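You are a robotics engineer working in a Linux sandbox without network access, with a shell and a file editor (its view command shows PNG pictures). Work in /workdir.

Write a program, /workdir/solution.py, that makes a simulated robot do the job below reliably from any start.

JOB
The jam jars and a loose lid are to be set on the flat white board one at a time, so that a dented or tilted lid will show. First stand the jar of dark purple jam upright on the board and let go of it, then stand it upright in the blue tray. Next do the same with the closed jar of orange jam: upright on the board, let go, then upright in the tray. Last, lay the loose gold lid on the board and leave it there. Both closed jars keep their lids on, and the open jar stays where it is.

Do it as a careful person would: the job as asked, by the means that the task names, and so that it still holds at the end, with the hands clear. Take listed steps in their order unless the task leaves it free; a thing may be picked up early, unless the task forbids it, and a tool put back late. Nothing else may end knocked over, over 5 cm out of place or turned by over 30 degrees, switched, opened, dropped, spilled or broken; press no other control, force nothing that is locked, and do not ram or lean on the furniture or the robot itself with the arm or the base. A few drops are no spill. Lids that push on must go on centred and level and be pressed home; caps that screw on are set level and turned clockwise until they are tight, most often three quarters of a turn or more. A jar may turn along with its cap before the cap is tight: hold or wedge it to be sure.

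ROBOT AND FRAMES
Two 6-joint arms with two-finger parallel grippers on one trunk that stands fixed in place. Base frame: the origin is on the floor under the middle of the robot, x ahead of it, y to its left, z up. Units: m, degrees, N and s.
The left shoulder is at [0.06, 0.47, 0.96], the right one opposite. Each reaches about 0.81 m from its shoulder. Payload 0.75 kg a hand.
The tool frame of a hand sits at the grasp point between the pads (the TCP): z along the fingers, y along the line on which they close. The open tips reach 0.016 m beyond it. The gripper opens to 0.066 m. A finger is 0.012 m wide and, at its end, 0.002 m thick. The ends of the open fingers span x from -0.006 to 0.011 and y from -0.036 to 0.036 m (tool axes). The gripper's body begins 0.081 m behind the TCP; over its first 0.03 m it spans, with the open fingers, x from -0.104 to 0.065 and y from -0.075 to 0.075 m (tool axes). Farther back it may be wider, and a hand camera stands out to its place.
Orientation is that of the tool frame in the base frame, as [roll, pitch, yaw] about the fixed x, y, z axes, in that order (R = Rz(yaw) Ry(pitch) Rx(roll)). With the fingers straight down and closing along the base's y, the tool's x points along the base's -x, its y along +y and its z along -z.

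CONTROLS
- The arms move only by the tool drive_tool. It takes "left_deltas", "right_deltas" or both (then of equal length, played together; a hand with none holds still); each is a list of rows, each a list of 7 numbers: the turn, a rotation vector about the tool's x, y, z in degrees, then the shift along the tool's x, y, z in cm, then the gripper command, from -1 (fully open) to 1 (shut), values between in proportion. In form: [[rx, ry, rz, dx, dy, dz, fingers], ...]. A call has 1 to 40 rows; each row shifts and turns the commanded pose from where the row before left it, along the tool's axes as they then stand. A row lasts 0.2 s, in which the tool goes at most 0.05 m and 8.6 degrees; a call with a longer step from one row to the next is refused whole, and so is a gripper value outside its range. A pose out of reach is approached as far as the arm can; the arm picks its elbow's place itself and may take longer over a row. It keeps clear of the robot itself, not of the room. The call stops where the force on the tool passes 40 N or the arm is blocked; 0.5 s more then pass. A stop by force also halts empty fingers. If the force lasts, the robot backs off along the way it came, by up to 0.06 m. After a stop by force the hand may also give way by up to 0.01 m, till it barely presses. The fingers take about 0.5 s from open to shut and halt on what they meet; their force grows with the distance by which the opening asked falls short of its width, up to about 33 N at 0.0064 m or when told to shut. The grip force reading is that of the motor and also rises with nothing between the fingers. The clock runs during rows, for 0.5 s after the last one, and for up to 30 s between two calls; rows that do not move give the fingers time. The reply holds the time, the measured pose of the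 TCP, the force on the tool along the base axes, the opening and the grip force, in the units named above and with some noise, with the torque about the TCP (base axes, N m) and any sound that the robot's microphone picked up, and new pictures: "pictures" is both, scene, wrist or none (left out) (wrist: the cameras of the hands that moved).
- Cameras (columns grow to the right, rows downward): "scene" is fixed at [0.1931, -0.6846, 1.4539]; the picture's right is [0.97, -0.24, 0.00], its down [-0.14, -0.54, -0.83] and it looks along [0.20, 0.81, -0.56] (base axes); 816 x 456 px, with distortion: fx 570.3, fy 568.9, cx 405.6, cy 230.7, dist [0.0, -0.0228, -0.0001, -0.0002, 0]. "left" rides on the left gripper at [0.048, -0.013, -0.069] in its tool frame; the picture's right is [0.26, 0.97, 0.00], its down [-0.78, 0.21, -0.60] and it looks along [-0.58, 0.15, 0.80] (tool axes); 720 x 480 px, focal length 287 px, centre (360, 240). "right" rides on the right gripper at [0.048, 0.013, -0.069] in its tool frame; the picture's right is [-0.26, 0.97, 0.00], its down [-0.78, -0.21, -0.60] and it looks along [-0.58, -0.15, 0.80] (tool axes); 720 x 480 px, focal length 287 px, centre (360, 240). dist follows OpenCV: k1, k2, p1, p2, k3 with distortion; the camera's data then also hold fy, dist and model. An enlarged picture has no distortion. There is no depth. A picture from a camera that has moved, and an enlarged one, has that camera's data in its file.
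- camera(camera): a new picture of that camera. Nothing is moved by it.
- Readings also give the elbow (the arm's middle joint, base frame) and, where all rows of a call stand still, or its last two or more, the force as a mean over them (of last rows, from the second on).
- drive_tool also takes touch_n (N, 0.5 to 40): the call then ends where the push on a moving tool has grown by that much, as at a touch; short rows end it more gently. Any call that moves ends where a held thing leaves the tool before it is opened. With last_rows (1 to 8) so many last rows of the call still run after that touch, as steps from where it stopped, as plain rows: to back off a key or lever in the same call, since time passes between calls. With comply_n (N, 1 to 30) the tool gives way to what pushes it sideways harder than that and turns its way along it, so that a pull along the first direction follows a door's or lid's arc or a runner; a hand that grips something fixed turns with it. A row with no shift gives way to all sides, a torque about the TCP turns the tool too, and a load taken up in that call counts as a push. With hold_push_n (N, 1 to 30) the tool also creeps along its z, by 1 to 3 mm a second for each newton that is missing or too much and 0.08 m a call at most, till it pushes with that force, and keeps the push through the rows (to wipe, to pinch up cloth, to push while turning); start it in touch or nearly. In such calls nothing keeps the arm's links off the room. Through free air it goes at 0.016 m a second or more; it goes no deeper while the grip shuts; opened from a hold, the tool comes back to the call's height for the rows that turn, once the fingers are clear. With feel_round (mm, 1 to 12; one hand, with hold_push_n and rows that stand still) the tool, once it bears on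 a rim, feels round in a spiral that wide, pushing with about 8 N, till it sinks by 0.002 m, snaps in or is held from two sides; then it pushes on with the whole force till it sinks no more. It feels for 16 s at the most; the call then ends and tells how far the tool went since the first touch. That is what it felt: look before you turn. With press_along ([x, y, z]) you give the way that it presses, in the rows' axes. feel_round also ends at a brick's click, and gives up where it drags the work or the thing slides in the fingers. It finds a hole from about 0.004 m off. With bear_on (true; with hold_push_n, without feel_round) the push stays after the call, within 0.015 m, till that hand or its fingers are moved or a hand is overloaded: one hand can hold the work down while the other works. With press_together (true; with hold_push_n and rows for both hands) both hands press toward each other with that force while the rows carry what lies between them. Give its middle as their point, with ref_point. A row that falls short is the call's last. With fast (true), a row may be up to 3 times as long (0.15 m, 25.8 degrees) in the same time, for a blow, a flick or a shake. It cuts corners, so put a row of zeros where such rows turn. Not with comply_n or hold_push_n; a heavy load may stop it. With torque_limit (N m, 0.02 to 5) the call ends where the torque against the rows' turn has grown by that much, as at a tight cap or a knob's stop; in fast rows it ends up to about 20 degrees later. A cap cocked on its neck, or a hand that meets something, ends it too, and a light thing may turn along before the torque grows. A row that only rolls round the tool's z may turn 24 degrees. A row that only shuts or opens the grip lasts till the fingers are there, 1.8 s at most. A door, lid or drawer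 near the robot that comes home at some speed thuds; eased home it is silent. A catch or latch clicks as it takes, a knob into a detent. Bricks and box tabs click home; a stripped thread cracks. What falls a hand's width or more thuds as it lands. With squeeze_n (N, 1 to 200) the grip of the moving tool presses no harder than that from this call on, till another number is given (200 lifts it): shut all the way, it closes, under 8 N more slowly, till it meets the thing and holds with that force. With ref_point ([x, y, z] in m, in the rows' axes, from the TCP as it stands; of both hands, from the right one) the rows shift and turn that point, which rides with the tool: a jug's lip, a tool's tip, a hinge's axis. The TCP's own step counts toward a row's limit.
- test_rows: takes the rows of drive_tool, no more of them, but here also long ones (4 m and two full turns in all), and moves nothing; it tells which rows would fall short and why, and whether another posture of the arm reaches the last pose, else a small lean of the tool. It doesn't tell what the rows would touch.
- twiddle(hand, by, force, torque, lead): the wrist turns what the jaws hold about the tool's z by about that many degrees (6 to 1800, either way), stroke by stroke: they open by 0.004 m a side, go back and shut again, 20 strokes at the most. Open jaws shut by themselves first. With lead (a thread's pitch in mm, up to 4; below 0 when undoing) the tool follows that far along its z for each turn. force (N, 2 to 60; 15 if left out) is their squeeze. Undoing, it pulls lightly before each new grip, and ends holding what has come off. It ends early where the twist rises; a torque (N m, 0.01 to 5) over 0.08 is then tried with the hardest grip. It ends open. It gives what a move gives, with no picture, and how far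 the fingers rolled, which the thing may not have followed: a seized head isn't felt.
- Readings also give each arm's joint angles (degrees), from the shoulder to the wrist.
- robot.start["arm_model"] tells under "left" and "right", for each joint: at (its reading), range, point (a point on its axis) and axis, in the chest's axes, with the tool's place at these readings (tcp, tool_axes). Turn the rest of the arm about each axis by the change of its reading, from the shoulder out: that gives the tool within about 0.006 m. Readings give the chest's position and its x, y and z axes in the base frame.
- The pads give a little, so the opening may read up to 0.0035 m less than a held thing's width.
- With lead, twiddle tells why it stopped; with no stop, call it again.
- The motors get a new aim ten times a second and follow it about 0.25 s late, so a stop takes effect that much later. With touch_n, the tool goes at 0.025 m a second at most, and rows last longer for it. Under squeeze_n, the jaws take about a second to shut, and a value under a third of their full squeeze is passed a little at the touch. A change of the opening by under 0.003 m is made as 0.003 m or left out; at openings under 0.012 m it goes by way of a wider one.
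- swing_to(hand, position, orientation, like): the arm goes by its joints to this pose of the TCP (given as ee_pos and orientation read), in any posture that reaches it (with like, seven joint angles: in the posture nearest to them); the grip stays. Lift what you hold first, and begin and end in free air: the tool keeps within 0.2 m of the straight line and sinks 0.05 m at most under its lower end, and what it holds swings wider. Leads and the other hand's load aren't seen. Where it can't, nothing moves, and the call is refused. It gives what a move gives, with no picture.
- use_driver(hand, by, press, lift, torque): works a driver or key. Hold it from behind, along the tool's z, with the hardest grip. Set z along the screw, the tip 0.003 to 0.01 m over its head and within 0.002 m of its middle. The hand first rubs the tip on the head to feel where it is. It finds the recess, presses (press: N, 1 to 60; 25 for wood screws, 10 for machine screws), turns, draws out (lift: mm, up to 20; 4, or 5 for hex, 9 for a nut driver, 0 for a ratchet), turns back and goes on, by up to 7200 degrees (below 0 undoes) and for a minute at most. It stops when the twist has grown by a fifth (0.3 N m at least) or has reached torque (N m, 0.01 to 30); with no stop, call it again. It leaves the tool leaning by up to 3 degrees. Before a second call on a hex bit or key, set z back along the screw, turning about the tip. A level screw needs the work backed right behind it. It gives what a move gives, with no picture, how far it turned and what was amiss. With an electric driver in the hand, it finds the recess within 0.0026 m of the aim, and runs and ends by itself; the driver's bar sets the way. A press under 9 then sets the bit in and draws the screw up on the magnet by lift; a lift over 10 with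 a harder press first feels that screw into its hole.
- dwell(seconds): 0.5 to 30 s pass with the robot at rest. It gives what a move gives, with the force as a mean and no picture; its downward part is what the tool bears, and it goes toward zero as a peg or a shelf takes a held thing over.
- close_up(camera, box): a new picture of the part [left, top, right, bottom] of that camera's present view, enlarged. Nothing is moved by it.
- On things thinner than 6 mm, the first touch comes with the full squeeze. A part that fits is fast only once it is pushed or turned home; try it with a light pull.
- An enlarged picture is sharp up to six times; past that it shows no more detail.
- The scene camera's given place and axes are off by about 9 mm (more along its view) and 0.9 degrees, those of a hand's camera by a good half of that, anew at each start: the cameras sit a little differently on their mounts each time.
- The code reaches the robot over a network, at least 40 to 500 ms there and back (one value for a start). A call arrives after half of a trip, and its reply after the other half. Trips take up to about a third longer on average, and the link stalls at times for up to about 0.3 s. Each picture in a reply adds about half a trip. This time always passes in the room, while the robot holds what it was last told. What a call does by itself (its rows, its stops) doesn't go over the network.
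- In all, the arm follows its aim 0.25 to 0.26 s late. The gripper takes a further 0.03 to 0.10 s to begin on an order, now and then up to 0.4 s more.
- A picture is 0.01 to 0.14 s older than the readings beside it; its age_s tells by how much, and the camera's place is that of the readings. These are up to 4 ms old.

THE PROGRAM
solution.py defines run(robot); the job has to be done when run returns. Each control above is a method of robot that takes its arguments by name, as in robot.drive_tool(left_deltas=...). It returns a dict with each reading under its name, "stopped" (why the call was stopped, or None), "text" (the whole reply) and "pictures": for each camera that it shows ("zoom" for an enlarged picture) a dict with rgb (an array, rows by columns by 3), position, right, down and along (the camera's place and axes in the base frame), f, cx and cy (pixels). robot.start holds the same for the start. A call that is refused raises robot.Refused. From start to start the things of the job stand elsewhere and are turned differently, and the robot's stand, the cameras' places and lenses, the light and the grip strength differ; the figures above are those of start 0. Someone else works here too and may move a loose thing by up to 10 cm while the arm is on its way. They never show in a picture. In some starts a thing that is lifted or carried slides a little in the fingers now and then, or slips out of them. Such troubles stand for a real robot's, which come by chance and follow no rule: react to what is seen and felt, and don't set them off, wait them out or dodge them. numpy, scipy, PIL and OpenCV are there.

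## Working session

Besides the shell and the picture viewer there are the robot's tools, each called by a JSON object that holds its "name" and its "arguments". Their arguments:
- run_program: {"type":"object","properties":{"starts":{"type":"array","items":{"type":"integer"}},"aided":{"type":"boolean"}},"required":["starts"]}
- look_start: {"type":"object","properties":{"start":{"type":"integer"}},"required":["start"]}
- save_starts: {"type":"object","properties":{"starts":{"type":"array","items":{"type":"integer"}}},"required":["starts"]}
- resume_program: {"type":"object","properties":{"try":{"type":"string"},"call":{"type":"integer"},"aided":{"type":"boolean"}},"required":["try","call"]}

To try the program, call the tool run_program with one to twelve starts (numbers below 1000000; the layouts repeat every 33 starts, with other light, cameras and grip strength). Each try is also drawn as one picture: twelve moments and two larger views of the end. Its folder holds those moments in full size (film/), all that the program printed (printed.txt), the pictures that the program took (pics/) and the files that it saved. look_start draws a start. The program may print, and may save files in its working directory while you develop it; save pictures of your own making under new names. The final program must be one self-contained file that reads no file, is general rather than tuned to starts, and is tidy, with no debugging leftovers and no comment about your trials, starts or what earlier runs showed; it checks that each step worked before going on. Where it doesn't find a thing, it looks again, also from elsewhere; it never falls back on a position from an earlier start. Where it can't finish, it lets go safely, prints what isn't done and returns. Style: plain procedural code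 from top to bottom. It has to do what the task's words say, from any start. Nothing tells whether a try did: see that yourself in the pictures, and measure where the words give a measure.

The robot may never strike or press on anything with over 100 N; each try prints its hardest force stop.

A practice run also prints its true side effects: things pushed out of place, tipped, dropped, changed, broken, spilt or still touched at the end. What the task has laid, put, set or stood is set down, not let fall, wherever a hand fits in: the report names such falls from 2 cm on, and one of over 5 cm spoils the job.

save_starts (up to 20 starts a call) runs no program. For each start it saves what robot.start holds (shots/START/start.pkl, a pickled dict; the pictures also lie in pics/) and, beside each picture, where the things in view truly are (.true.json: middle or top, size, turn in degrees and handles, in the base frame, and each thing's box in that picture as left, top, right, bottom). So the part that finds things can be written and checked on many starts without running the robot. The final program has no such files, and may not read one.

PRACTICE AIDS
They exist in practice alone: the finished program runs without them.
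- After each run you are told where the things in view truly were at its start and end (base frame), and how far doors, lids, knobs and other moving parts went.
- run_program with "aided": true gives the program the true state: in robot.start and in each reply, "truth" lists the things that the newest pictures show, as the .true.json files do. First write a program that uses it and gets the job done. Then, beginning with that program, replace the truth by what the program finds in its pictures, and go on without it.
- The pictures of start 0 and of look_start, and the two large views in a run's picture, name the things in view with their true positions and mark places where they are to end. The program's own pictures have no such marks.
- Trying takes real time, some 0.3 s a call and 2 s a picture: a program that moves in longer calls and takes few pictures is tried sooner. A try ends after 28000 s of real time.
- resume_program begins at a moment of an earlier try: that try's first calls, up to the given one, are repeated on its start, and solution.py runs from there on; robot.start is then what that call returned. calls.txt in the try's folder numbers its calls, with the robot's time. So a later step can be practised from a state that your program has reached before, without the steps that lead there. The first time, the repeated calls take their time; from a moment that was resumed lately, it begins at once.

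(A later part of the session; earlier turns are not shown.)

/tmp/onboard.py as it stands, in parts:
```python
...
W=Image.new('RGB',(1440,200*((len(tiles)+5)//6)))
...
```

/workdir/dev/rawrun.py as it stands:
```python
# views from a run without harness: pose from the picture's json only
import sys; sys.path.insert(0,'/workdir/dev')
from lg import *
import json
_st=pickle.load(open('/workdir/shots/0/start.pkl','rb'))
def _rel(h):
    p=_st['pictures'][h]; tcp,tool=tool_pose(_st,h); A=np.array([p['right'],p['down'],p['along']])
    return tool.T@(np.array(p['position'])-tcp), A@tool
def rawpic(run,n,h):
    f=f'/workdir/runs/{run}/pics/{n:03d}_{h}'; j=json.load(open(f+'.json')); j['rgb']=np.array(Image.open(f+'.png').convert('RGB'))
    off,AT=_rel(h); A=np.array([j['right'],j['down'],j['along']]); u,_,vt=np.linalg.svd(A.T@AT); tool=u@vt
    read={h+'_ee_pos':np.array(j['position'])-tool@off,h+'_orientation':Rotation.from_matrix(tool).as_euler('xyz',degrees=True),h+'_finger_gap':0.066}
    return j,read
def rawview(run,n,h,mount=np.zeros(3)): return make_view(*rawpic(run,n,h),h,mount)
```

{"name": "run_program", "arguments": {"starts": [211,212,213,214,215,216,217,218,219,220,221]}}

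```text
start 211: the program ran to its end; ended at 405 s after 400 calls; force stops 0; side effects: none; picture: runs/018_start211/film.png
truly, at the start (base frame, m): blueberry jam jar middle [0.317, 0.253, 0.891], turned 84.0 degrees; melamine offcut middle [0.339, 0.089, 0.847], turned 130.0 degrees; hardware kit tray middle [0.608, 0.154, 0.859], turned 44.0 degrees; apricot jam jar middle [0.359, -0.061, 0.891], turned -6.0 degrees; lid middle [0.39, -0.17, 0.847], turned 90.0 degrees; lid middle [0.359, -0.061, 0.939], turned -6.0 degrees; lid middle [0.317, 0.253, 0.939], turned 84.0 degrees; apricot jam jar middle [0.589, -0.207, 0.891], turned -9.0 degrees
truly, at the end (base frame, m): blueberry jam jar middle [0.594, 0.239, 0.895], turned 106.0 degrees; melamine offcut middle [0.339, 0.089, 0.847], turned 130.0 degrees; hardware kit tray middle [0.608, 0.154, 0.859], turned 44.0 degrees; apricot jam jar middle [0.578, 0.117, 0.895], turned 31.0 degrees; lid middle [0.343, 0.091, 0.862], turned 112.0 degrees; lid middle [0.594, 0.239, 0.943], turned 106.0 degrees; lid middle [0.578, 0.117, 0.943], turned 31.0 degrees; fan heater heat dial middle [0.53, 0.635, 1.073], turned to 0.0 degrees (shut 0.0, open 120.0); cleaning sponge middle [0.46, -0.52, 0.856]
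truly, parts that move: fan heater heat dial turns from 0 (shut) to 120 (open) degrees: 0 at the start, 0 to 0 on the way, 0 at the end; cutlery unit top drawer slides from 0 (shut) to 400 (open) mm: 0 at the start, 0 to 0 on the way, 0 at the end; vanity unit right door turns from 0 (shut) to 100 (open) degrees: 0 at the start, 0 to 0 on the way, 0 at the end; vanity unit left door turns from 0 (shut) to 100 (open) degrees: 0 at the start, 0 to 0 on the way, 0 at the end
Trying again: the left hand lost what it held
Done.

start 212: the program ran to its end; ended at 490 s after 415 calls; force stops 0; side effects: none; picture: runs/018_start212/film.png
truly, at the start (base frame, m): blueberry jam jar middle [0.495, 0.33, 0.891], turned -67.0 degrees; melamine offcut middle [0.343, 0.116, 0.847], turned 30.0 degrees; hardware kit tray middle [0.63, 0.127, 0.859], turned -175.0 degrees; apricot jam jar middle [0.409, -0.044, 0.891], turned -28.0 degrees; lid middle [0.39, -0.17, 0.847], turned 90.0 degrees; lid middle [0.409, -0.044, 0.939], turned -28.0 degrees; fan heater middle [0.53, 0.7, 0.965], turned -90.0 degrees; fan heater heat dial middle [0.53, 0.635, 1.073], turned to 0.0 degrees (shut 0.0, open 120.0); apricot jam jar middle [0.56, -0.172, 0.891], turned -154.0 degrees
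truly, at the end (base frame, m): blueberry jam jar middle [0.58, 0.201, 0.895], turned -78.0 degrees; melamine offcut middle [0.344, 0.116, 0.847], turned 30.0 degrees; hardware kit tray middle [0.63, 0.127, 0.859], turned -175.0 degrees; apricot jam jar middle [0.59, 0.072, 0.895], turned -9.0 degrees; lid middle [0.345, 0.119, 0.862], turned 122.0 degrees; lid middle [0.58, 0.201, 0.943], turned -78.0 degrees; fan heater heat dial middle [0.53, 0.635, 1.073], turned to 0.0 degrees (shut 0.0, open 120.0); apricot jam jar middle [0.56, -0.172, 0.891], turned -154.0 degrees; cleaning sponge middle [0.46, -0.52, 0.856]
truly, parts that move: fan heater heat dial turns from 0 (shut) to 120 (open) degrees: 0 at the start, 0 to 0 on the way, 0 at the end; cutlery unit top drawer slides from 0 (shut) to 400 (open) mm: 0 at the start, 0 to 0 on the way, 0 at the end; vanity unit right door turns from 0 (shut) to 100 (open) degrees: 0 at the start, 0 to 0 on the way, 0 at the end; vanity unit left door turns from 0 (shut) to 100 (open) degrees: 0 at the start, 0 to 0 on the way, 0 at the end
Done.

start 213: the program ran to its end; ended at 367 s after 378 calls; force stops 0; side effects: none; picture: runs/018_start213/film.png
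truly, at the start (base frame, m): blueberry jam jar middle [0.269, 0.249, 0.891], turned -18.0 degrees; melamine offcut middle [0.32, 0.098, 0.847], turned 100.0 degrees; hardware kit tray middle [0.562, 0.095, 0.859], turned 114.0 degrees; apricot jam jar middle [0.306, -0.047, 0.891], turned 90.0 degrees; lid middle [0.34, -0.17, 0.847], turned 90.0 degrees; lid middle [0.306, -0.047, 0.939], turned 90.0 degrees; lid middle [0.269, 0.249, 0.939], turned -18.0 degrees; apricot jam jar middle [0.563, -0.223, 0.891], turned 177.0 degrees
truly, at the end (base frame, m): blueberry jam jar middle [0.57, 0.148, 0.895], turned -6.0 degrees; melamine offcut middle [0.32, 0.098, 0.847], turned 100.0 degrees; hardware kit tray middle [0.562, 0.095, 0.859], turned 114.0 degrees; apricot jam jar middle [0.496, 0.061, 0.895], turned 110.0 degrees; lid middle [0.321, 0.101, 0.862], turned 109.0 degrees; lid middle [0.496, 0.061, 0.943], turned 110.0 degrees; lid middle [0.57, 0.148, 0.943], turned -6.0 degrees; fan heater heat dial middle [0.48, 0.635, 1.073], turned to 0.0 degrees (shut 0.0, open 120.0); cleaning sponge middle [0.41, -0.52, 0.856]; apricot jam jar middle [0.563, -0.223, 0.891], turned 177.0 degrees
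truly, parts that move: fan heater heat dial turns from 0 (shut) to 120 (open) degrees: 0 at the start, 0 to 0 on the way, 0 at the end; cutlery unit top drawer slides from 0 (shut) to 400 (open) mm: 0 at the start, 0 to 0 on the way, 0 at the end; vanity unit right door turns from 0 (shut) to 100 (open) degrees: 0 at the start, 0 to 0 on the way, 0 at the end; vanity unit left door turns from 0 (shut) to 100 (open) degrees: 0 at the start, 0 to 0 on the way, 0 at the end
Done.

start 214: the program ran to its end; ended at 480 s after 383 calls; force stops 0; side effects: none; picture: runs/018_start214/film.png
truly, at the start (base frame, m): blueberry jam jar middle [0.429, 0.224, 0.891], turned 14.0 degrees; melamine offcut middle [0.405, -0.016, 0.847], turned 129.0 degrees; hardware kit tray middle [0.665, 0.07, 0.859], turned -149.0 degrees; apricot jam jar middle [0.446, -0.17, 0.891], turned -124.0 degrees; lid middle [0.44, -0.27, 0.847], turned 90.0 degrees; lid middle [0.446, -0.17, 0.939], turned -124.0 degrees; fan heater middle [0.58, 0.6, 0.965], turned -90.0 degrees; fan heater heat dial middle [0.58, 0.535, 1.073], turned to 0.0 degrees (shut 0.0, open 120.0); apricot jam jar middle [0.556, -0.254, 0.891], turned -114.0 degrees; lid middle [0.429, 0.224, 0.939], turned 14.0 degrees
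truly, at the end (base frame, m): blueberry jam jar middle [0.668, 0.16, 0.895], turned 11.0 degrees; melamine offcut middle [0.405, -0.015, 0.847], turned 129.0 degrees; hardware kit tray middle [0.665, 0.07, 0.859], turned -149.0 degrees; apricot jam jar middle [0.587, 0.11, 0.895], turned -86.0 degrees; lid middle [0.406, -0.01, 0.862], turned 115.0 degrees; fan heater heat dial middle [0.58, 0.535, 1.073], turned to 0.0 degrees (shut 0.0, open 120.0); apricot jam jar middle [0.556, -0.254, 0.891], turned -114.0 degrees; lid middle [0.587, 0.11, 0.943], turned -86.0 degrees
truly, parts that move: fan heater heat dial turns from 0 (shut) to 120 (open) degrees: 0 at the start, 0 to 0 on the way, 0 at the end; cutlery unit top drawer slides from 0 (shut) to 400 (open) mm: 0 at the start, 0 to 0 on the way, 0 at the end; vanity unit right door turns from 0 (shut) to 100 (open) degrees: 0 at the start, 0 to 0 on the way, 0 at the end; vanity unit left door turns from 0 (shut) to 100 (open) degrees: 0 at the start, 0 to 0 on the way, 0 at the end
Done.

start 215: the program ran to its end; ended at 436 s after 378 calls; force stops 0; side effects: none; picture: runs/018_start215/film.png
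truly, at the start (base frame, m): blueberry jam jar middle [0.345, 0.221, 0.891], turned -91.0 degrees; melamine offcut middle [0.331, 0.049, 0.847], turned 91.0 degrees; hardware kit tray middle [0.61, 0.154, 0.859], turned 6.0 degrees; apricot jam jar middle [0.372, -0.086, 0.891], turned -92.0 degrees; lid middle [0.39, -0.22, 0.847], turned 90.0 degrees; lid middle [0.372, -0.086, 0.939], turned -92.0 degrees; lid middle [0.345, 0.221, 0.939], turned -91.0 degrees; apricot jam jar middle [0.577, -0.259, 0.891], turned -32.0 degrees
truly, at the end (base frame, m): blueberry jam jar middle [0.559, 0.224, 0.895], turned -76.0 degrees; melamine offcut middle [0.331, 0.049, 0.847], turned 91.0 degrees; hardware kit tray middle [0.61, 0.154, 0.859], turned 6.0 degrees; apricot jam jar middle [0.573, 0.098, 0.895], turned -59.0 degrees; lid middle [0.332, 0.052, 0.862], turned 115.0 degrees; lid middle [0.559, 0.224, 0.943], turned -76.0 degrees; fan heater heat dial middle [0.53, 0.585, 1.073], turned to 0.0 degrees (shut 0.0, open 120.0); lid middle [0.573, 0.098, 0.943], turned -59.0 degrees; apricot jam jar middle [0.577, -0.259, 0.891], turned -32.0 degrees
truly, parts that move: fan heater heat dial turns from 0 (shut) to 120 (open) degrees: 0 at the start, 0 to 0 on the way, 0 at the end; cutlery unit top drawer slides from 0 (shut) to 400 (open) mm: 0 at the start, 0 to 0 on the way, 0 at the end; vanity unit right door turns from 0 (shut) to 100 (open) degrees: 0 at the start, 0 to 0 on the way, 0 at the end; vanity unit left door turns from 0 (shut) to 100 (open) degrees: 0 at the start, 0 to 0 on the way, 0 at the end
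Done.

start 216: the program ran to its end; ended at 540 s after 412 calls; force stops 1, the hardest at 40 N; side effects: none; picture: runs/018_start216/film.png
truly, at the start (base frame, m): blueberry jam jar middle [0.495, 0.28, 0.891], turned -51.0 degrees; melamine offcut middle [0.387, 0.107, 0.847], turned -42.0 degrees; hardware kit tray middle [0.656, 0.056, 0.859], turned 174.0 degrees; apricot jam jar middle [0.465, -0.098, 0.891], turned 165.0 degrees; lid middle [0.44, -0.22, 0.847], turned 90.0 degrees; lid middle [0.465, -0.098, 0.939], turned 164.0 degrees; fan heater middle [0.58, 0.65, 0.965], turned -90.0 degrees; fan heater heat dial middle [0.58, 0.585, 1.073], turned to 0.0 degrees (shut 0.0, open 120.0); apricot jam jar middle [0.603, -0.238, 0.891], turned -115.0 degrees
truly, at the end (base frame, m): blueberry jam jar middle [0.624, 0.136, 0.895], turned -71.0 degrees; melamine offcut middle [0.387, 0.107, 0.847], turned -42.0 degrees; hardware kit tray middle [0.656, 0.056, 0.859], turned 174.0 degrees; apricot jam jar middle [0.609, 0.008, 0.895], turned 151.0 degrees; lid middle [0.387, 0.111, 0.862], turned 106.0 degrees; fan heater heat dial middle [0.58, 0.585, 1.073], turned to 0.0 degrees (shut 0.0, open 120.0)
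truly, parts that move: fan heater heat dial turns from 0 (shut) to 120 (open) degrees: 0 at the start, 0 to 0 on the way, 0 at the end; cutlery unit top drawer slides from 0 (shut) to 400 (open) mm: 0 at the start, 0 to 0 on the way, 0 at the end; vanity unit right door turns from 0 (shut) to 100 (open) degrees: 0 at the start, 0 to 0 on the way, 0 at the end; vanity unit left door turns from 0 (shut) to 100 (open) degrees: 0 at the start, 0 to 0 on the way, 0 at the end
Done.

start 217: the program ran to its end; ended at 446 s after 412 calls; force stops 0; side effects: none; picture: runs/018_start217/film.png
truly, at the start (base frame, m): blueberry jam jar middle [0.505, 0.277, 0.891], turned -130.0 degrees; melamine offcut middle [0.331, 0.089, 0.847], turned 115.0 degrees; hardware kit tray middle [0.57, 0.08, 0.859], turned 90.0 degrees; apricot jam jar middle [0.395, -0.083, 0.891], turned 103.0 degrees; lid middle [0.39, -0.17, 0.847], turned 90.0 degrees; lid middle [0.395, -0.083, 0.939], turned 103.0 degrees; fan heater heat dial middle [0.53, 0.635, 1.073], turned to 0.0 degrees (shut 0.0, open 120.0); fan heater middle [0.53, 0.7, 0.965], turned -90.0 degrees; apricot jam jar middle [0.635, -0.184, 0.891], turned 39.0 degrees; lid middle [0.505, 0.277, 0.939], turned -130.0 degrees
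truly, at the end (base frame, m): blueberry jam jar middle [0.572, 0.126, 0.895], turned -137.0 degrees; melamine offcut middle [0.331, 0.089, 0.847], turned 115.0 degrees; hardware kit tray middle [0.57, 0.08, 0.859], turned 90.0 degrees; apricot jam jar middle [0.496, 0.031, 0.895], turned 126.0 degrees; lid middle [0.33, 0.09, 0.862], turned 112.0 degrees; lid middle [0.572, 0.126, 0.943], turned -137.0 degrees; lid middle [0.496, 0.031, 0.943], turned 126.0 degrees; fan heater heat dial middle [0.53, 0.635, 1.073], turned to 0.0 degrees (shut 0.0, open 120.0)
truly, parts that move: fan heater heat dial turns from 0 (shut) to 120 (open) degrees: 0 at the start, 0 to 0 on the way, 0 at the end; cutlery unit top drawer slides from 0 (shut) to 400 (open) mm: 0 at the start, 0 to 0 on the way, 0 at the end; vanity unit right door turns from 0 (shut) to 100 (open) degrees: 0 at the start, 0 to 0 on the way, 0 at the end; vanity unit left door turns from 0 (shut) to 100 (open) degrees: 0 at the start, 0 to 0 on the way, 0 at the end
Done.

start 218: the program ran to its end; ended at 461 s after 356 calls; force stops 0; side effects: none; picture: runs/018_start218/film.png
truly, at the start (base frame, m): blueberry jam jar middle [0.318, 0.226, 0.891], turned -57.0 degrees; melamine offcut middle [0.304, 0.058, 0.847], turned 121.0 degrees; hardware kit tray middle [0.533, 0.05, 0.859], turned -11.0 degrees; apricot jam jar middle [0.348, -0.099, 0.891], turned 109.0 degrees; lid middle [0.34, -0.22, 0.847], turned 90.0 degrees; lid middle [0.348, -0.099, 0.939], turned 109.0 degrees; lid middle [0.318, 0.226, 0.939], turned -57.0 degrees; apricot jam jar middle [0.443, -0.21, 0.891], turned -10.0 degrees
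truly, at the end (base frame, m): blueberry jam jar middle [0.522, 0.104, 0.895], turned -51.0 degrees; melamine offcut middle [0.305, 0.059, 0.847], turned 121.0 degrees; hardware kit tray middle [0.533, 0.05, 0.859], turned -11.0 degrees; apricot jam jar middle [0.47, -0.017, 0.895], turned 101.0 degrees; lid middle [0.307, 0.063, 0.862], turned 116.0 degrees; apricot jam jar middle [0.443, -0.21, 0.891], turned -10.0 degrees; fan heater heat dial middle [0.48, 0.585, 1.073], turned to 0.0 degrees (shut 0.0, open 120.0); lid middle [0.522, 0.104, 0.943], turned -51.0 degrees; lid middle [0.47, -0.017, 0.943], turned 101.0 degrees
truly, parts that move: fan heater heat dial turns from 0 (shut) to 120 (open) degrees: 0 at the start, 0 to 0 on the way, 0 at the end; cutlery unit top drawer slides from 0 (shut) to 400 (open) mm: 0 at the start, 0 to 0 on the way, 0 at the end; vanity unit right door turns from 0 (shut) to 100 (open) degrees: 0 at the start, 0 to 0 on the way, 0 at the end; vanity unit left door turns from 0 (shut) to 100 (open) degrees: 0 at the start, 0 to 0 on the way, 0 at the end
Done.

start 219: the program ran to its end; ended at 466 s after 387 calls; force stops 0; side effects: none; picture: runs/018_start219/film.png
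truly, at the start (base frame, m): blueberry jam jar middle [0.407, 0.352, 0.891], turned -54.0 degrees; melamine offcut middle [0.355, 0.104, 0.847], turned -125.0 degrees; hardware kit tray middle [0.641, 0.176, 0.859], turned 145.0 degrees; apricot jam jar middle [0.389, -0.044, 0.891], turned -64.0 degrees; lid middle [0.39, -0.17, 0.847], turned 90.0 degrees; lid middle [0.389, -0.044, 0.939], turned -64.0 degrees; lid middle [0.407, 0.352, 0.939], turned -54.0 degrees; apricot jam jar middle [0.493, -0.164, 0.891], turned -60.0 degrees
truly, at the end (base frame, m): blueberry jam jar middle [0.651, 0.267, 0.895], turned -55.0 degrees; melamine offcut middle [0.355, 0.104, 0.847], turned -125.0 degrees; hardware kit tray middle [0.641, 0.176, 0.859], turned 145.0 degrees; apricot jam jar middle [0.561, 0.14, 0.895], turned -36.0 degrees; lid middle [0.355, 0.106, 0.862], turned 123.0 degrees; lid middle [0.561, 0.14, 0.943], turned -36.0 degrees; apricot jam jar middle [0.493, -0.164, 0.891], turned -60.0 degrees; fan heater heat dial middle [0.53, 0.635, 1.073], turned to 0.0 degrees (shut 0.0, open 120.0); cleaning sponge middle [0.46, -0.52, 0.856]
truly, parts that move: fan heater heat dial turns from 0 (shut) to 120 (open) degrees: 0 at the start, 0 to 0 on the way, 0 at the end; cutlery unit top drawer slides from 0 (shut) to 400 (open) mm: 0 at the start, 0 to 0 on the way, 0 at the end; vanity unit right door turns from 0 (shut) to 100 (open) degrees: 0 at the start, 0 to 0 on the way, 0 at the end; vanity unit left door turns from 0 (shut) to 100 (open) degrees: 0 at the start, 0 to 0 on the way, 0 at the end
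Done.

start 220: the program ran to its end; ended at 400 s after 413 calls; force stops 0; side effects: none; picture: runs/018_start220/film.png
truly, at the start (base frame, m): blueberry jam jar middle [0.36, 0.148, 0.891], turned 96.0 degrees; melamine offcut middle [0.348, 0.012, 0.847], turned 70.0 degrees; hardware kit tray middle [0.589, 0.138, 0.859], turned -158.0 degrees; apricot jam jar middle [0.407, -0.13, 0.891], turned 4.0 degrees; lid middle [0.39, -0.22, 0.847], turned 90.0 degrees; lid middle [0.36, 0.148, 0.939], turned 96.0 degrees; lid middle [0.407, -0.13, 0.939], turned 4.0 degrees; apricot jam jar middle [0.552, -0.277, 0.891], turned -180.0 degrees
truly, at the end (base frame, m): blueberry jam jar middle [0.585, 0.216, 0.895], turned 118.0 degrees; melamine offcut middle [0.348, 0.012, 0.847], turned 70.0 degrees; hardware kit tray middle [0.589, 0.138, 0.859], turned -158.0 degrees; apricot jam jar middle [0.557, 0.093, 0.895], turned 52.0 degrees; lid middle [0.351, 0.014, 0.862], turned 113.0 degrees; lid middle [0.585, 0.216, 0.943], turned 118.0 degrees; apricot jam jar middle [0.552, -0.277, 0.891], turned -180.0 degrees; lid middle [0.557, 0.093, 0.943], turned 52.0 degrees
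truly, parts that move: fan heater heat dial turns from 0 (shut) to 120 (open) degrees: 0 at the start, 0 to 0 on the way, 0 at the end; cutlery unit top drawer slides from 0 (shut) to 400 (open) mm: 0 at the start, 0 to 0 on the way, 0 at the end; vanity unit right door turns from 0 (shut) to 100 (open) degrees: 0 at the start, 0 to 0 on the way, 0 at the end; vanity unit left door turns from 0 (shut) to 100 (open) degrees: 0 at the start, 0 to 0 on the way, 0 at the end
Trying again: the purple lid has slid in the fingers
Done.

start 221: the program ran to its end; ended at 362 s after 376 calls; force stops 0; side effects: none; picture: runs/018_start221/film.png
truly, at the start (base frame, m): blueberry jam jar middle [0.347, 0.22, 0.891], turned 123.0 degrees; melamine offcut middle [0.299, 0.05, 0.847], turned -6.0 degrees; hardware kit tray middle [0.579, 0.076, 0.859], turned -15.0 degrees; apricot jam jar middle [0.368, -0.107, 0.891], turned -95.0 degrees; lid middle [0.34, -0.22, 0.847], turned 90.0 degrees; lid middle [0.347, 0.22, 0.939], turned 123.0 degrees; lid middle [0.368, -0.107, 0.939], turned -96.0 degrees; apricot jam jar middle [0.452, -0.22, 0.891], turned -98.0 degrees
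truly, at the end (base frame, m): blueberry jam jar middle [0.558, 0.163, 0.895], turned 131.0 degrees; melamine offcut middle [0.299, 0.05, 0.847], turned -6.0 degrees; hardware kit tray middle [0.579, 0.076, 0.859], turned -15.0 degrees; apricot jam jar middle [0.524, 0.041, 0.895], turned -67.0 degrees; lid middle [0.303, 0.049, 0.862], turned 114.0 degrees; apricot jam jar middle [0.452, -0.22, 0.891], turned -98.0 degrees; fan heater heat dial middle [0.48, 0.585, 1.073], turned to 0.0 degrees (shut 0.0, open 120.0); lid middle [0.558, 0.163, 0.943], turned 131.0 degrees; lid middle [0.524, 0.041, 0.943], turned -67.0 degrees
truly, parts that move: fan heater heat dial turns from 0 (shut) to 120 (open) degrees: 0 at the start, 0 to 0 on the way, 0 at the end; cutlery unit top drawer slides from 0 (shut) to 400 (open) mm: 0 at the start, 0 to 0 on the way, 0 at the end; vanity unit right door turns from 0 (shut) to 100 (open) degrees: 0 at the start, 0 to 0 on the way, 0 at the end; vanity unit left door turns from 0 (shut) to 100 (open) degrees: 0 at the start, 0 to 0 on the way, 0 at the end
Done.
```

```bash
cd /workdir && md5sum solution.py dev/solution_017.py
python3 /tmp/onboard.py 018 "{211:(.339,.089),212:(.343,.116),213:(.32,.098),214:(.405,-.016),215:(.331,.049),216:(.387,.107),217:(.331,.089),218:(.304,.058),219:(.355,.104),220:(.348,.012),221:(.299,.05)}"
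python3 - <<'EOF'
from PIL import Image, ImageDraw
import glob,numpy as np
S=list(range(211,222)); W=Image.new('RGB',(4*360,3*230))
for k,s in enumerate(S):
    im=Image.open(sorted(glob.glob(f'/workdir/runs/018_start{s}/film/*.png'))[-1]).convert('RGB'); w,h=im.size
    im=im.crop((int(w*.08),0,int(w*.95),h)).resize((360,230)); ImageDraw.Draw(im).text((3,3),str(s),fill=(255,255,0)); W.paste(im,(360*(k%4),230*(k//4)))
W.save('/workdir/m_end.png')
R={211:((.608,.154,44),(.594,.239),(.578,.117),(.339,.089),(.343,.091)),
212:((.63,.127,-175),(.58,.201),(.59,.072),(.344,.116),(.345,.119)),
213:((.562,.095,114),(.57,.148),(.496,.061),(.32,.098),(.321,.101)),
214:((.665,.07,-149),(.668,.16),(.587,.11),(.405,-.015),(.406,-.01)),
215:((.61,.154,6),(.559,.224),(.573,.098),(.331,.049),(.332,.052)),
216:((.656,.056,174),(.624,.136),(.609,.008),(.387,.107),(.387,.111)),
217:((.57,.08,90),(.572,.126),(.496,.031),(.331,.089),(.33,.09)),
218:((.533,.05,-11),(.522,.104),(.47,-.017),(.305,.059),(.307,.063)),
219:((.641,.176,145),(.651,.267),(.561,.14),(.355,.104),(.355,.106)),
220:((.589,.138,-158),(.585,.216),(.557,.093),(.348,.012),(.351,.014)),
221:((.579,.076,-15),(.558,.163),(.524,.041),(.299,.05),(.303,.049))}
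def loc(p,t):
    a=np.radians(t[2]); d=np.subtract(p,t[:2]); return np.abs([d@[np.cos(a),np.sin(a)],d@[-np.sin(a),np.cos(a)]])
for s,(t,p,o,b,l) in R.items():
    print(s,'jar to tray wall mm',[round(1000*(np.array([.1,.13])-loc(j,t)).min()-36) for j in(p,o)],'lid off board middle mm',round(1000*np.linalg.norm(np.subtract(l,b))))
EOF
```

```text
c7eb0d3949af0935f6664c1e484c6d53  solution.py
c7eb0d3949af0935f6664c1e484c6d53  dev/solution_017.py
211 {'purple': (131, 'l'), 'orange': (299, 'l')}
212 {'purple': (146, 'l'), 'orange': (296, 'l')}
213 {'purple': (137, 'l'), 'orange': (274, 'l')}
214 {'purple': (145, 'l'), 'orange': (281, 'r')}
215 {'purple': (123, 'l'), 'orange': (261, 'r')}
216 {'purple': (151, 'l'), 'orange': (281, 'r')}
217 {'purple': (149, 'l'), 'orange': (314, 'r')}
218 {'purple': (129, 'l'), 'orange': (253, 'r')}
219 {'purple': (144, 'l'), 'orange': (290, 'l')}
220 {'purple': (133, 'l'), 'orange': (308, 'r')}
221 {'purple': (124, 'l'), 'orange': (250, 'r')}
211 jar to tray wall mm [15, 17] lid off board middle mm 4
212 jar to tray wall mm [16, 19] lid off board middle mm 3
213 jar to tray wall mm [19, 20] lid off board middle mm 3
214 jar to tray wall mm [15, 18] lid off board middle mm 5
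215 jar to tray wall mm [19, 21] lid off board middle mm 3
216 jar to tray wall mm [18, 22] lid off board middle mm 4
217 jar to tray wall mm [18, 15] lid off board middle mm 1
218 jar to tray wall mm [43, 15] lid off board middle mm 4
219 jar to tray wall mm [14, 19] lid off board middle mm 2
220 jar to tray wall mm [20, 17] lid off board middle mm 4
221 jar to tray wall mm [15, 20] lid off board middle mm 4
```

View /workdir/m_board.png

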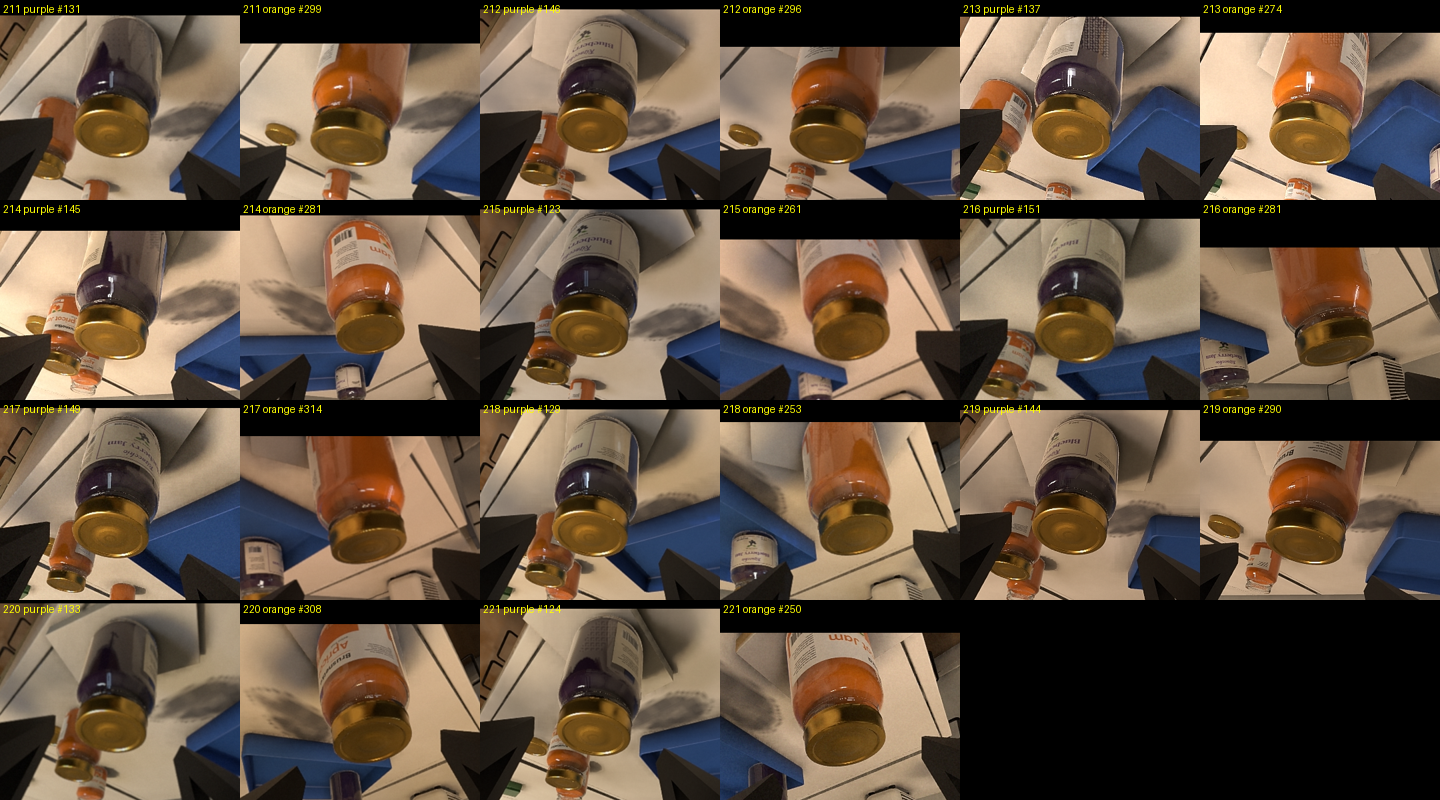

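View /workdir/m_end.png

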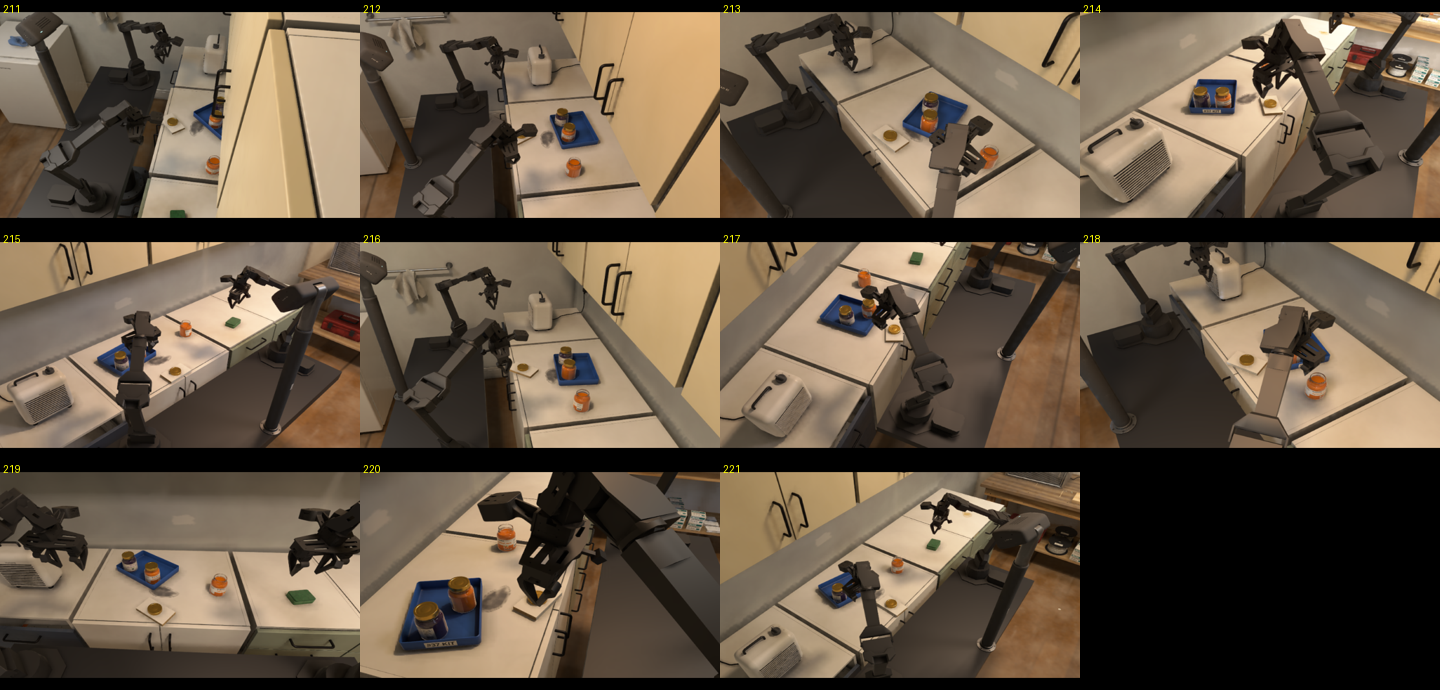

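{"name": "run_program", "arguments": {"starts": [222,223,224,225,226,227,228,229,231,232]}}

```text
start 222: the program ran to its end; ended at 488 s after 389 calls; force stops 0; side effects: none; picture: runs/019_start222/film.png
truly, at the start (base frame, m): blueberry jam jar middle [0.368, 0.263, 0.891], turned -70.0 degrees; melamine offcut middle [0.331, 0.07, 0.847], turned -107.0 degrees; hardware kit tray middle [0.556, 0.031, 0.859], turned -178.0 degrees; apricot jam jar middle [0.359, -0.09, 0.891], turned 78.0 degrees; lid middle [0.39, -0.22, 0.847], turned 90.0 degrees; lid middle [0.359, -0.09, 0.939], turned 78.0 degrees; lid middle [0.368, 0.263, 0.939], turned -70.0 degrees; apricot jam jar middle [0.541, -0.235, 0.891], turned 135.0 degrees
truly, at the end (base frame, m): blueberry jam jar middle [0.551, 0.102, 0.895], turned -73.0 degrees; melamine offcut middle [0.332, 0.069, 0.847], turned -107.0 degrees; hardware kit tray middle [0.556, 0.031, 0.859], turned -178.0 degrees; apricot jam jar middle [0.511, -0.045, 0.895], turned 70.0 degrees; lid middle [0.334, 0.074, 0.862], turned 115.0 degrees; fan heater heat dial middle [0.53, 0.585, 1.073], turned to 0.0 degrees (shut 0.0, open 120.0); apricot jam jar middle [0.541, -0.235, 0.891], turned 135.0 degrees; lid middle [0.551, 0.102, 0.943], turned -73.0 degrees; lid middle [0.511, -0.045, 0.943], turned 70.0 degrees
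truly, parts that move: fan heater heat dial turns from 0 (shut) to 120 (open) degrees: 0 at the start, 0 to 0 on the way, 0 at the end; cutlery unit top drawer slides from 0 (shut) to 400 (open) mm: 0 at the start, 0 to 0 on the way, 0 at the end; vanity unit right door turns from 0 (shut) to 100 (open) degrees: 0 at the start, 0 to 0 on the way, 0 at the end; vanity unit left door turns from 0 (shut) to 100 (open) degrees: 0 at the start, 0 to 0 on the way, 0 at the end
Done.

start 223: the program ran to its end; ended at 429 s after 389 calls; force stops 0; side effects: none; picture: runs/019_start223/film.png
truly, at the start (base frame, m): blueberry jam jar middle [0.436, 0.295, 0.891], turned -146.0 degrees; melamine offcut middle [0.322, 0.136, 0.847], turned 79.0 degrees; hardware kit tray middle [0.564, 0.056, 0.859], turned -36.0 degrees; apricot jam jar middle [0.319, -0.091, 0.891], turned -42.0 degrees; lid middle [0.34, -0.22, 0.847], turned 90.0 degrees; lid middle [0.319, -0.091, 0.939], turned -42.0 degrees; lid middle [0.436, 0.295, 0.939], turned -146.0 degrees; apricot jam jar middle [0.57, -0.249, 0.891], turned 137.0 degrees
truly, at the end (base frame, m): blueberry jam jar middle [0.578, 0.145, 0.895], turned -157.0 degrees; melamine offcut middle [0.322, 0.136, 0.847], turned 79.0 degrees; hardware kit tray middle [0.564, 0.056, 0.859], turned -36.0 degrees; apricot jam jar middle [0.502, 0.044, 0.895], turned -19.0 degrees; lid middle [0.323, 0.14, 0.862], turned 91.0 degrees; fan heater heat dial middle [0.48, 0.585, 1.073], turned to 0.0 degrees (shut 0.0, open 120.0); lid middle [0.578, 0.145, 0.943], turned -157.0 degrees; lid middle [0.502, 0.044, 0.943], turned -19.0 degrees; apricot jam jar middle [0.57, -0.249, 0.891], turned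 137.0 degrees
truly, parts that move: fan heater heat dial turns from 0 (shut) to 120 (open) degrees: 0 at the start, 0 to 0 on the way, 0 at the end; cutlery unit top drawer slides from 0 (shut) to 400 (open) mm: 0 at the start, 0 to 0 on the way, 0 at the end; vanity unit right door turns from 0 (shut) to 100 (open) degrees: 0 at the start, 0 to 0 on the way, 0 at the end; vanity unit left door turns from 0 (shut) to 100 (open) degrees: 0 at the start, 0 to 0 on the way, 0 at the end
Done.

start 224: the program ran to its end; ended at 387 s after 385 calls; force stops 0; side effects: none; picture: runs/019_start224/film.png
truly, at the start (base frame, m): blueberry jam jar middle [0.375, 0.206, 0.891], turned 157.0 degrees; melamine offcut middle [0.346, 0.014, 0.847], turned -87.0 degrees; hardware kit tray middle [0.587, -0.006, 0.859], turned -24.0 degrees; apricot jam jar middle [0.378, -0.172, 0.891], turned -130.0 degrees; lid middle [0.39, -0.27, 0.847], turned 90.0 degrees; lid middle [0.378, -0.172, 0.939], turned -130.0 degrees; lid middle [0.375, 0.206, 0.939], turned 157.0 degrees; apricot jam jar middle [0.537, -0.326, 0.891], turned 98.0 degrees
truly, at the end (base frame, m): blueberry jam jar middle [0.535, -0.066, 0.895], turned 120.0 degrees; melamine offcut middle [0.346, 0.014, 0.847], turned -87.0 degrees; hardware kit tray middle [0.587, -0.006, 0.859], turned -23.0 degrees; apricot jam jar middle [0.574, 0.078, 0.895], turned -91.0 degrees; lid middle [0.348, 0.016, 0.862], turned 118.0 degrees; fan heater heat dial middle [0.53, 0.535, 1.073], turned to 0.0 degrees (shut 0.0, open 120.0); apricot jam jar middle [0.537, -0.326, 0.891], turned 98.0 degrees; lid middle [0.535, -0.066, 0.943], turned 120.0 degrees; lid middle [0.574,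 0.078, 0.943], turned -91.0 degrees
truly, parts that move: fan heater heat dial turns from 0 (shut) to 120 (open) degrees: 0 at the start, 0 to 0 on the way, 0 at the end; cutlery unit top drawer slides from 0 (shut) to 400 (open) mm: 0 at the start, 0 to 0 on the way, 0 at the end; vanity unit right door turns from 0 (shut) to 100 (open) degrees: 0 at the start, 0 to 0 on the way, -0 at the end; vanity unit left door turns from 0 (shut) to 100 (open) degrees: 0 at the start, 0 to 0 on the way, -0 at the end
Done.

start 225: the program ran to its end; ended at 438 s after 365 calls; force stops 0; side effects: none; picture: runs/019_start225/film.png
truly, at the start (base frame, m): blueberry jam jar middle [0.479, 0.296, 0.891], turned -13.0 degrees; melamine offcut middle [0.43, 0.05, 0.847], turned 90.0 degrees; hardware kit tray middle [0.672, 0.121, 0.859], turned 99.0 degrees; apricot jam jar middle [0.442, -0.087, 0.891], turned 129.0 degrees; lid middle [0.44, -0.22, 0.847], turned 90.0 degrees; lid middle [0.442, -0.087, 0.939], turned 129.0 degrees; lid middle [0.479, 0.296, 0.939], turned -13.0 degrees; apricot jam jar middle [0.561, -0.212, 0.891], turned 32.0 degrees
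truly, at the end (base frame, m): blueberry jam jar middle [0.642, 0.166, 0.895], turned -19.0 degrees; melamine offcut middle [0.43, 0.05, 0.847], turned 90.0 degrees; hardware kit tray middle [0.672, 0.121, 0.859], turned 99.0 degrees; apricot jam jar middle [0.604, 0.062, 0.895], turned 141.0 degrees; lid middle [0.434, 0.054, 0.862], turned 111.0 degrees; apricot jam jar middle [0.561, -0.212, 0.891], turned 32.0 degrees; fan heater heat dial middle [0.58, 0.585, 1.073], turned to 0.0 degrees (shut 0.0, open 120.0)
truly, parts that move: fan heater heat dial turns from 0 (shut) to 120 (open) degrees: 0 at the start, 0 to 0 on the way, 0 at the end; cutlery unit top drawer slides from 0 (shut) to 400 (open) mm: 0 at the start, 0 to 0 on the way, 0 at the end; vanity unit right door turns from 0 (shut) to 100 (open) degrees: 0 at the start, 0 to 0 on the way, 0 at the end; vanity unit left door turns from 0 (shut) to 100 (open) degrees: 0 at the start, 0 to 0 on the way, 0 at the end
Done.

start 226: the program ran to its end; ended at 490 s after 371 calls; force stops 0; side effects: none; picture: runs/019_start226/film.png
truly, at the start (base frame, m): blueberry jam jar middle [0.334, 0.189, 0.891], turned -2.0 degrees; melamine offcut middle [0.31, -0.018, 0.847], turned 69.0 degrees; hardware kit tray middle [0.565, 0.093, 0.859], turned -53.0 degrees; apricot jam jar middle [0.391, -0.17, 0.891], turned -163.0 degrees; lid middle [0.34, -0.27, 0.847], turned 90.0 degrees; lid middle [0.391, -0.17, 0.939], turned -163.0 degrees; lid middle [0.334, 0.189, 0.939], turned -2.0 degrees; apricot jam jar middle [0.498, -0.282, 0.891], turned 67.0 degrees
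truly, at the end (base frame, m): blueberry jam jar middle [0.583, 0.162, 0.895], turned 14.0 degrees; melamine offcut middle [0.31, -0.018, 0.847], turned 69.0 degrees; hardware kit tray middle [0.565, 0.093, 0.859], turned -53.0 degrees; apricot jam jar middle [0.478, 0.081, 0.895], turned -121.0 degrees; lid middle [0.312, -0.016, 0.862], turned 109.0 degrees; apricot jam jar middle [0.498, -0.282, 0.891], turned 67.0 degrees; lid middle [0.478, 0.081, 0.943], turned -121.0 degrees; lid middle [0.583, 0.162, 0.943], turned 14.0 degrees
truly, parts that move: fan heater heat dial turns from 0 (shut) to 120 (open) degrees: 0 at the start, 0 to 0 on the way, 0 at the end; cutlery unit top drawer slides from 0 (shut) to 400 (open) mm: 0 at the start, 0 to 0 on the way, 0 at the end; vanity unit right door turns from 0 (shut) to 100 (open) degrees: 0 at the start, 0 to 0 on the way, 0 at the end; vanity unit left door turns from 0 (shut) to 100 (open) degrees: 0 at the start, 0 to 0 on the way, 0 at the end
Done.

start 227: the program ran to its end; ended at 507 s after 391 calls; force stops 0; side effects: none; picture: runs/019_start227/film.png
truly, at the start (base frame, m): blueberry jam jar middle [0.503, 0.314, 0.891], turned -32.0 degrees; melamine offcut middle [0.339, 0.128, 0.847], turned -4.0 degrees; hardware kit tray middle [0.554, 0.026, 0.859], turned -173.0 degrees; apricot jam jar middle [0.383, -0.023, 0.891], turned -11.0 degrees; lid middle [0.39, -0.17, 0.847], turned 90.0 degrees; lid middle [0.383, -0.023, 0.939], turned -11.0 degrees; lid middle [0.503, 0.314, 0.939], turned -32.0 degrees; apricot jam jar middle [0.629, -0.203, 0.891], turned -71.0 degrees; fan heater heat dial middle [0.53, 0.635, 1.073], turned to 0.0 degrees (shut 0.0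, open 120.0)
truly, at the end (base frame, m): blueberry jam jar middle [0.568, 0.102, 0.895], turned -48.0 degrees; melamine offcut middle [0.339, 0.127, 0.847], turned -4.0 degrees; hardware kit tray middle [0.554, 0.026, 0.859], turned -173.0 degrees; apricot jam jar middle [0.508, -0.008, 0.895], turned -10.0 degrees; lid middle [0.341, 0.133, 0.862], turned 125.0 degrees; lid middle [0.568, 0.102, 0.943], turned -48.0 degrees; cleaning sponge middle [0.46, -0.52, 0.856]; fan heater heat dial middle [0.53, 0.635, 1.073], turned to 0.0 degrees (shut 0.0, open 120.0); lid middle [0.508, -0.008, 0.943], turned -10.0 degrees
truly, parts that move: fan heater heat dial turns from 0 (shut) to 120 (open) degrees: 0 at the start, 0 to 0 on the way, 0 at the end; cutlery unit top drawer slides from 0 (shut) to 400 (open) mm: 0 at the start, 0 to 0 on the way, 0 at the end; vanity unit right door turns from 0 (shut) to 100 (open) degrees: -0 at the start, -0 to -0 on the way, 0 at the end; vanity unit left door turns from 0 (shut) to 100 (open) degrees: 0 at the start, 0 to 0 on the way, 0 at the end
Done.

start 228: the program ran to its end; ended at 390 s after 394 calls; force stops 0; side effects: none; picture: runs/019_start228/film.png
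truly, at the start (base frame, m): blueberry jam jar middle [0.406, 0.308, 0.891], turned 73.0 degrees; melamine offcut middle [0.332, 0.165, 0.847], turned -110.0 degrees; hardware kit tray middle [0.659, 0.192, 0.859], turned 64.0 degrees; apricot jam jar middle [0.43, -0.002, 0.891], turned 159.0 degrees; lid middle [0.39, -0.12, 0.847], turned 90.0 degrees; lid middle [0.43, -0.002, 0.939], turned 159.0 degrees; lid middle [0.406, 0.308, 0.939], turned 73.0 degrees; apricot jam jar middle [0.618, -0.17, 0.891], turned -33.0 degrees
truly, at the end (base frame, m): blueberry jam jar middle [0.613, 0.269, 0.895], turned 83.0 degrees; melamine offcut middle [0.332, 0.165, 0.847], turned -110.0 degrees; hardware kit tray middle [0.659, 0.192, 0.859], turned 64.0 degrees; apricot jam jar middle [0.614, 0.163, 0.895], turned -167.0 degrees; lid middle [0.337, 0.164, 0.862], turned 115.0 degrees; cleaning sponge middle [0.46, -0.47, 0.856]; lid middle [0.613, 0.269, 0.943], turned 83.0 degrees; lid middle [0.614, 0.163, 0.943], turned -167.0 degrees
truly, parts that move: fan heater heat dial turns from 0 (shut) to 120 (open) degrees: 0 at the start, 0 to 0 on the way, 0 at the end; vanity unit right door turns from 0 (shut) to 100 (open) degrees: 0 at the start, 0 to 0 on the way, 0 at the end; cutlery unit top drawer slides from 0 (shut) to 400 (open) mm: 0 at the start, 0 to 0 on the way, 0 at the end; vanity unit left door turns from 0 (shut) to 100 (open) degrees: 0 at the start, 0 to 0 on the way, 0 at the end
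Done.

start 229: the program ran to its end; ended at 505 s after 419 calls; force stops 0; side effects: none; picture: runs/019_start229/film.png
truly, at the start (base frame, m): blueberry jam jar middle [0.32, 0.313, 0.891], turned -100.0 degrees; melamine offcut middle [0.354, 0.167, 0.847], turned 146.0 degrees; hardware kit tray middle [0.613, 0.161, 0.859], turned 135.0 degrees; apricot jam jar middle [0.388, -0.079, 0.891], turned 22.0 degrees; lid middle [0.39, -0.17, 0.847], turned 90.0 degrees; lid middle [0.32, 0.313, 0.939], turned -100.0 degrees; lid middle [0.388, -0.079, 0.939], turned 22.0 degrees; apricot jam jar middle [0.535, -0.176, 0.891], turned 50.0 degrees
truly, at the end (base frame, m): blueberry jam jar middle [0.618, 0.227, 0.895], turned -93.0 degrees; melamine offcut middle [0.354, 0.167, 0.847], turned 147.0 degrees; hardware kit tray middle [0.613, 0.161, 0.859], turned 135.0 degrees; apricot jam jar middle [0.53, 0.133, 0.895], turned 54.0 degrees; lid middle [0.352, 0.172, 0.862], turned 89.0 degrees; lid middle [0.53, 0.133, 0.943], turned 54.0 degrees; apricot jam jar middle [0.535, -0.176, 0.891], turned 50.0 degrees; lid middle [0.618, 0.227, 0.943], turned -93.0 degrees; fan heater heat dial middle [0.53, 0.635, 1.073], turned to 0.0 degrees (shut 0.0, open 120.0); cleaning sponge middle [0.46, -0.52, 0.856]
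truly, parts that move: fan heater heat dial turns from 0 (shut) to 120 (open) degrees: 0 at the start, 0 to 0 on the way, 0 at the end; cutlery unit top drawer slides from 0 (shut) to 400 (open) mm: 0 at the start, 0 to 0 on the way, 0 at the end; vanity unit right door turns from 0 (shut) to 100 (open) degrees: 0 at the start, 0 to 0 on the way, 0 at the end; vanity unit left door turns from 0 (shut) to 100 (open) degrees: 0 at the start, 0 to 0 on the way, 0 at the end
Trying again: the left hand lost what it held
Done.

start 231: the program ran to its end; ended at 460 s after 364 calls; force stops 0; side effects: none; picture: runs/019_start231/film.png
truly, at the start (base frame, m): blueberry jam jar middle [0.32, 0.224, 0.891], turned -178.0 degrees; melamine offcut middle [0.38, 0.05, 0.847], turned 90.0 degrees; hardware kit tray middle [0.575, 0.097, 0.859], turned 159.0 degrees; apricot jam jar middle [0.483, -0.132, 0.891], turned -18.0 degrees; lid middle [0.39, -0.22, 0.847], turned 90.0 degrees; lid middle [0.32, 0.224, 0.939], turned -178.0 degrees; lid middle [0.483, -0.132, 0.939], turned -18.0 degrees; apricot jam jar middle [0.557, -0.255, 0.891], turned 164.0 degrees
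truly, at the end (base frame, m): blueberry jam jar middle [0.563, 0.186, 0.895], turned -164.0 degrees; melamine offcut middle [0.38, 0.05, 0.847], turned 90.0 degrees; hardware kit tray middle [0.575, 0.097, 0.859], turned 159.0 degrees; apricot jam jar middle [0.515, 0.067, 0.895], turned 14.0 degrees; lid middle [0.382, 0.054, 0.862], turned 111.0 degrees; lid middle [0.563, 0.186, 0.943], turned -164.0 degrees; fan heater heat dial middle [0.53, 0.585, 1.073], turned to 0.0 degrees (shut 0.0, open 120.0); lid middle [0.515, 0.067, 0.943], turned 14.0 degrees; apricot jam jar middle [0.557, -0.255, 0.891], turned 164.0 degrees
truly, parts that move: fan heater heat dial turns from 0 (shut) to 120 (open) degrees: 0 at the start, 0 to 0 on the way, 0 at the end; cutlery unit top drawer slides from 0 (shut) to 400 (open) mm: 0 at the start, 0 to 0 on the way, 0 at the end; vanity unit right door turns from 0 (shut) to 100 (open) degrees: 0 at the start, 0 to 0 on the way, 0 at the end; vanity unit left door turns from 0 (shut) to 100 (open) degrees: 0 at the start, 0 to 0 on the way, 0 at the end
Done.

start 232: the program ran to its end; ended at 413 s after 410 calls; force stops 0; side effects: none; picture: runs/019_start232/film.png
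truly, at the start (base frame, m): blueberry jam jar middle [0.386, 0.269, 0.891], turned -12.0 degrees; melamine offcut middle [0.353, 0.079, 0.847], turned -76.0 degrees; hardware kit tray middle [0.597, 0.073, 0.859], turned 101.0 degrees; apricot jam jar middle [0.363, -0.105, 0.891], turned 162.0 degrees; lid middle [0.39, -0.22, 0.847], turned 90.0 degrees; lid middle [0.363, -0.105, 0.939], turned 162.0 degrees; lid middle [0.386, 0.269, 0.939], turned -12.0 degrees; apricot jam jar middle [0.54, -0.235, 0.891], turned -93.0 degrees
truly, at the end (base frame, m): blueberry jam jar middle [0.591, 0.12, 0.895], turned -11.0 degrees; melamine offcut middle [0.353, 0.079, 0.847], turned -76.0 degrees; hardware kit tray middle [0.597, 0.073, 0.859], turned 101.0 degrees; apricot jam jar middle [0.529, 0.032, 0.895], turned -177.0 degrees; lid middle [0.35, 0.084, 0.862], turned 112.0 degrees; apricot jam jar middle [0.54, -0.235, 0.891], turned -93.0 degrees; lid middle [0.591, 0.12, 0.943], turned -11.0 degrees; lid middle [0.529, 0.032, 0.943], turned -177.0 degrees
truly, parts that move: fan heater heat dial turns from 0 (shut) to 120 (open) degrees: 0 at the start, 0 to 0 on the way, 0 at the end; cutlery unit top drawer slides from 0 (shut) to 400 (open) mm: 0 at the start, 0 to 0 on the way, 0 at the end; vanity unit right door turns from 0 (shut) to 100 (open) degrees: 0 at the start, 0 to 0 on the way, 0 at the end; vanity unit left door turns from 0 (shut) to 100 (open) degrees: 0 at the start, 0 to 0 on the way, 0 at the end
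Trying again: the right hand lost what it held
Done.
```

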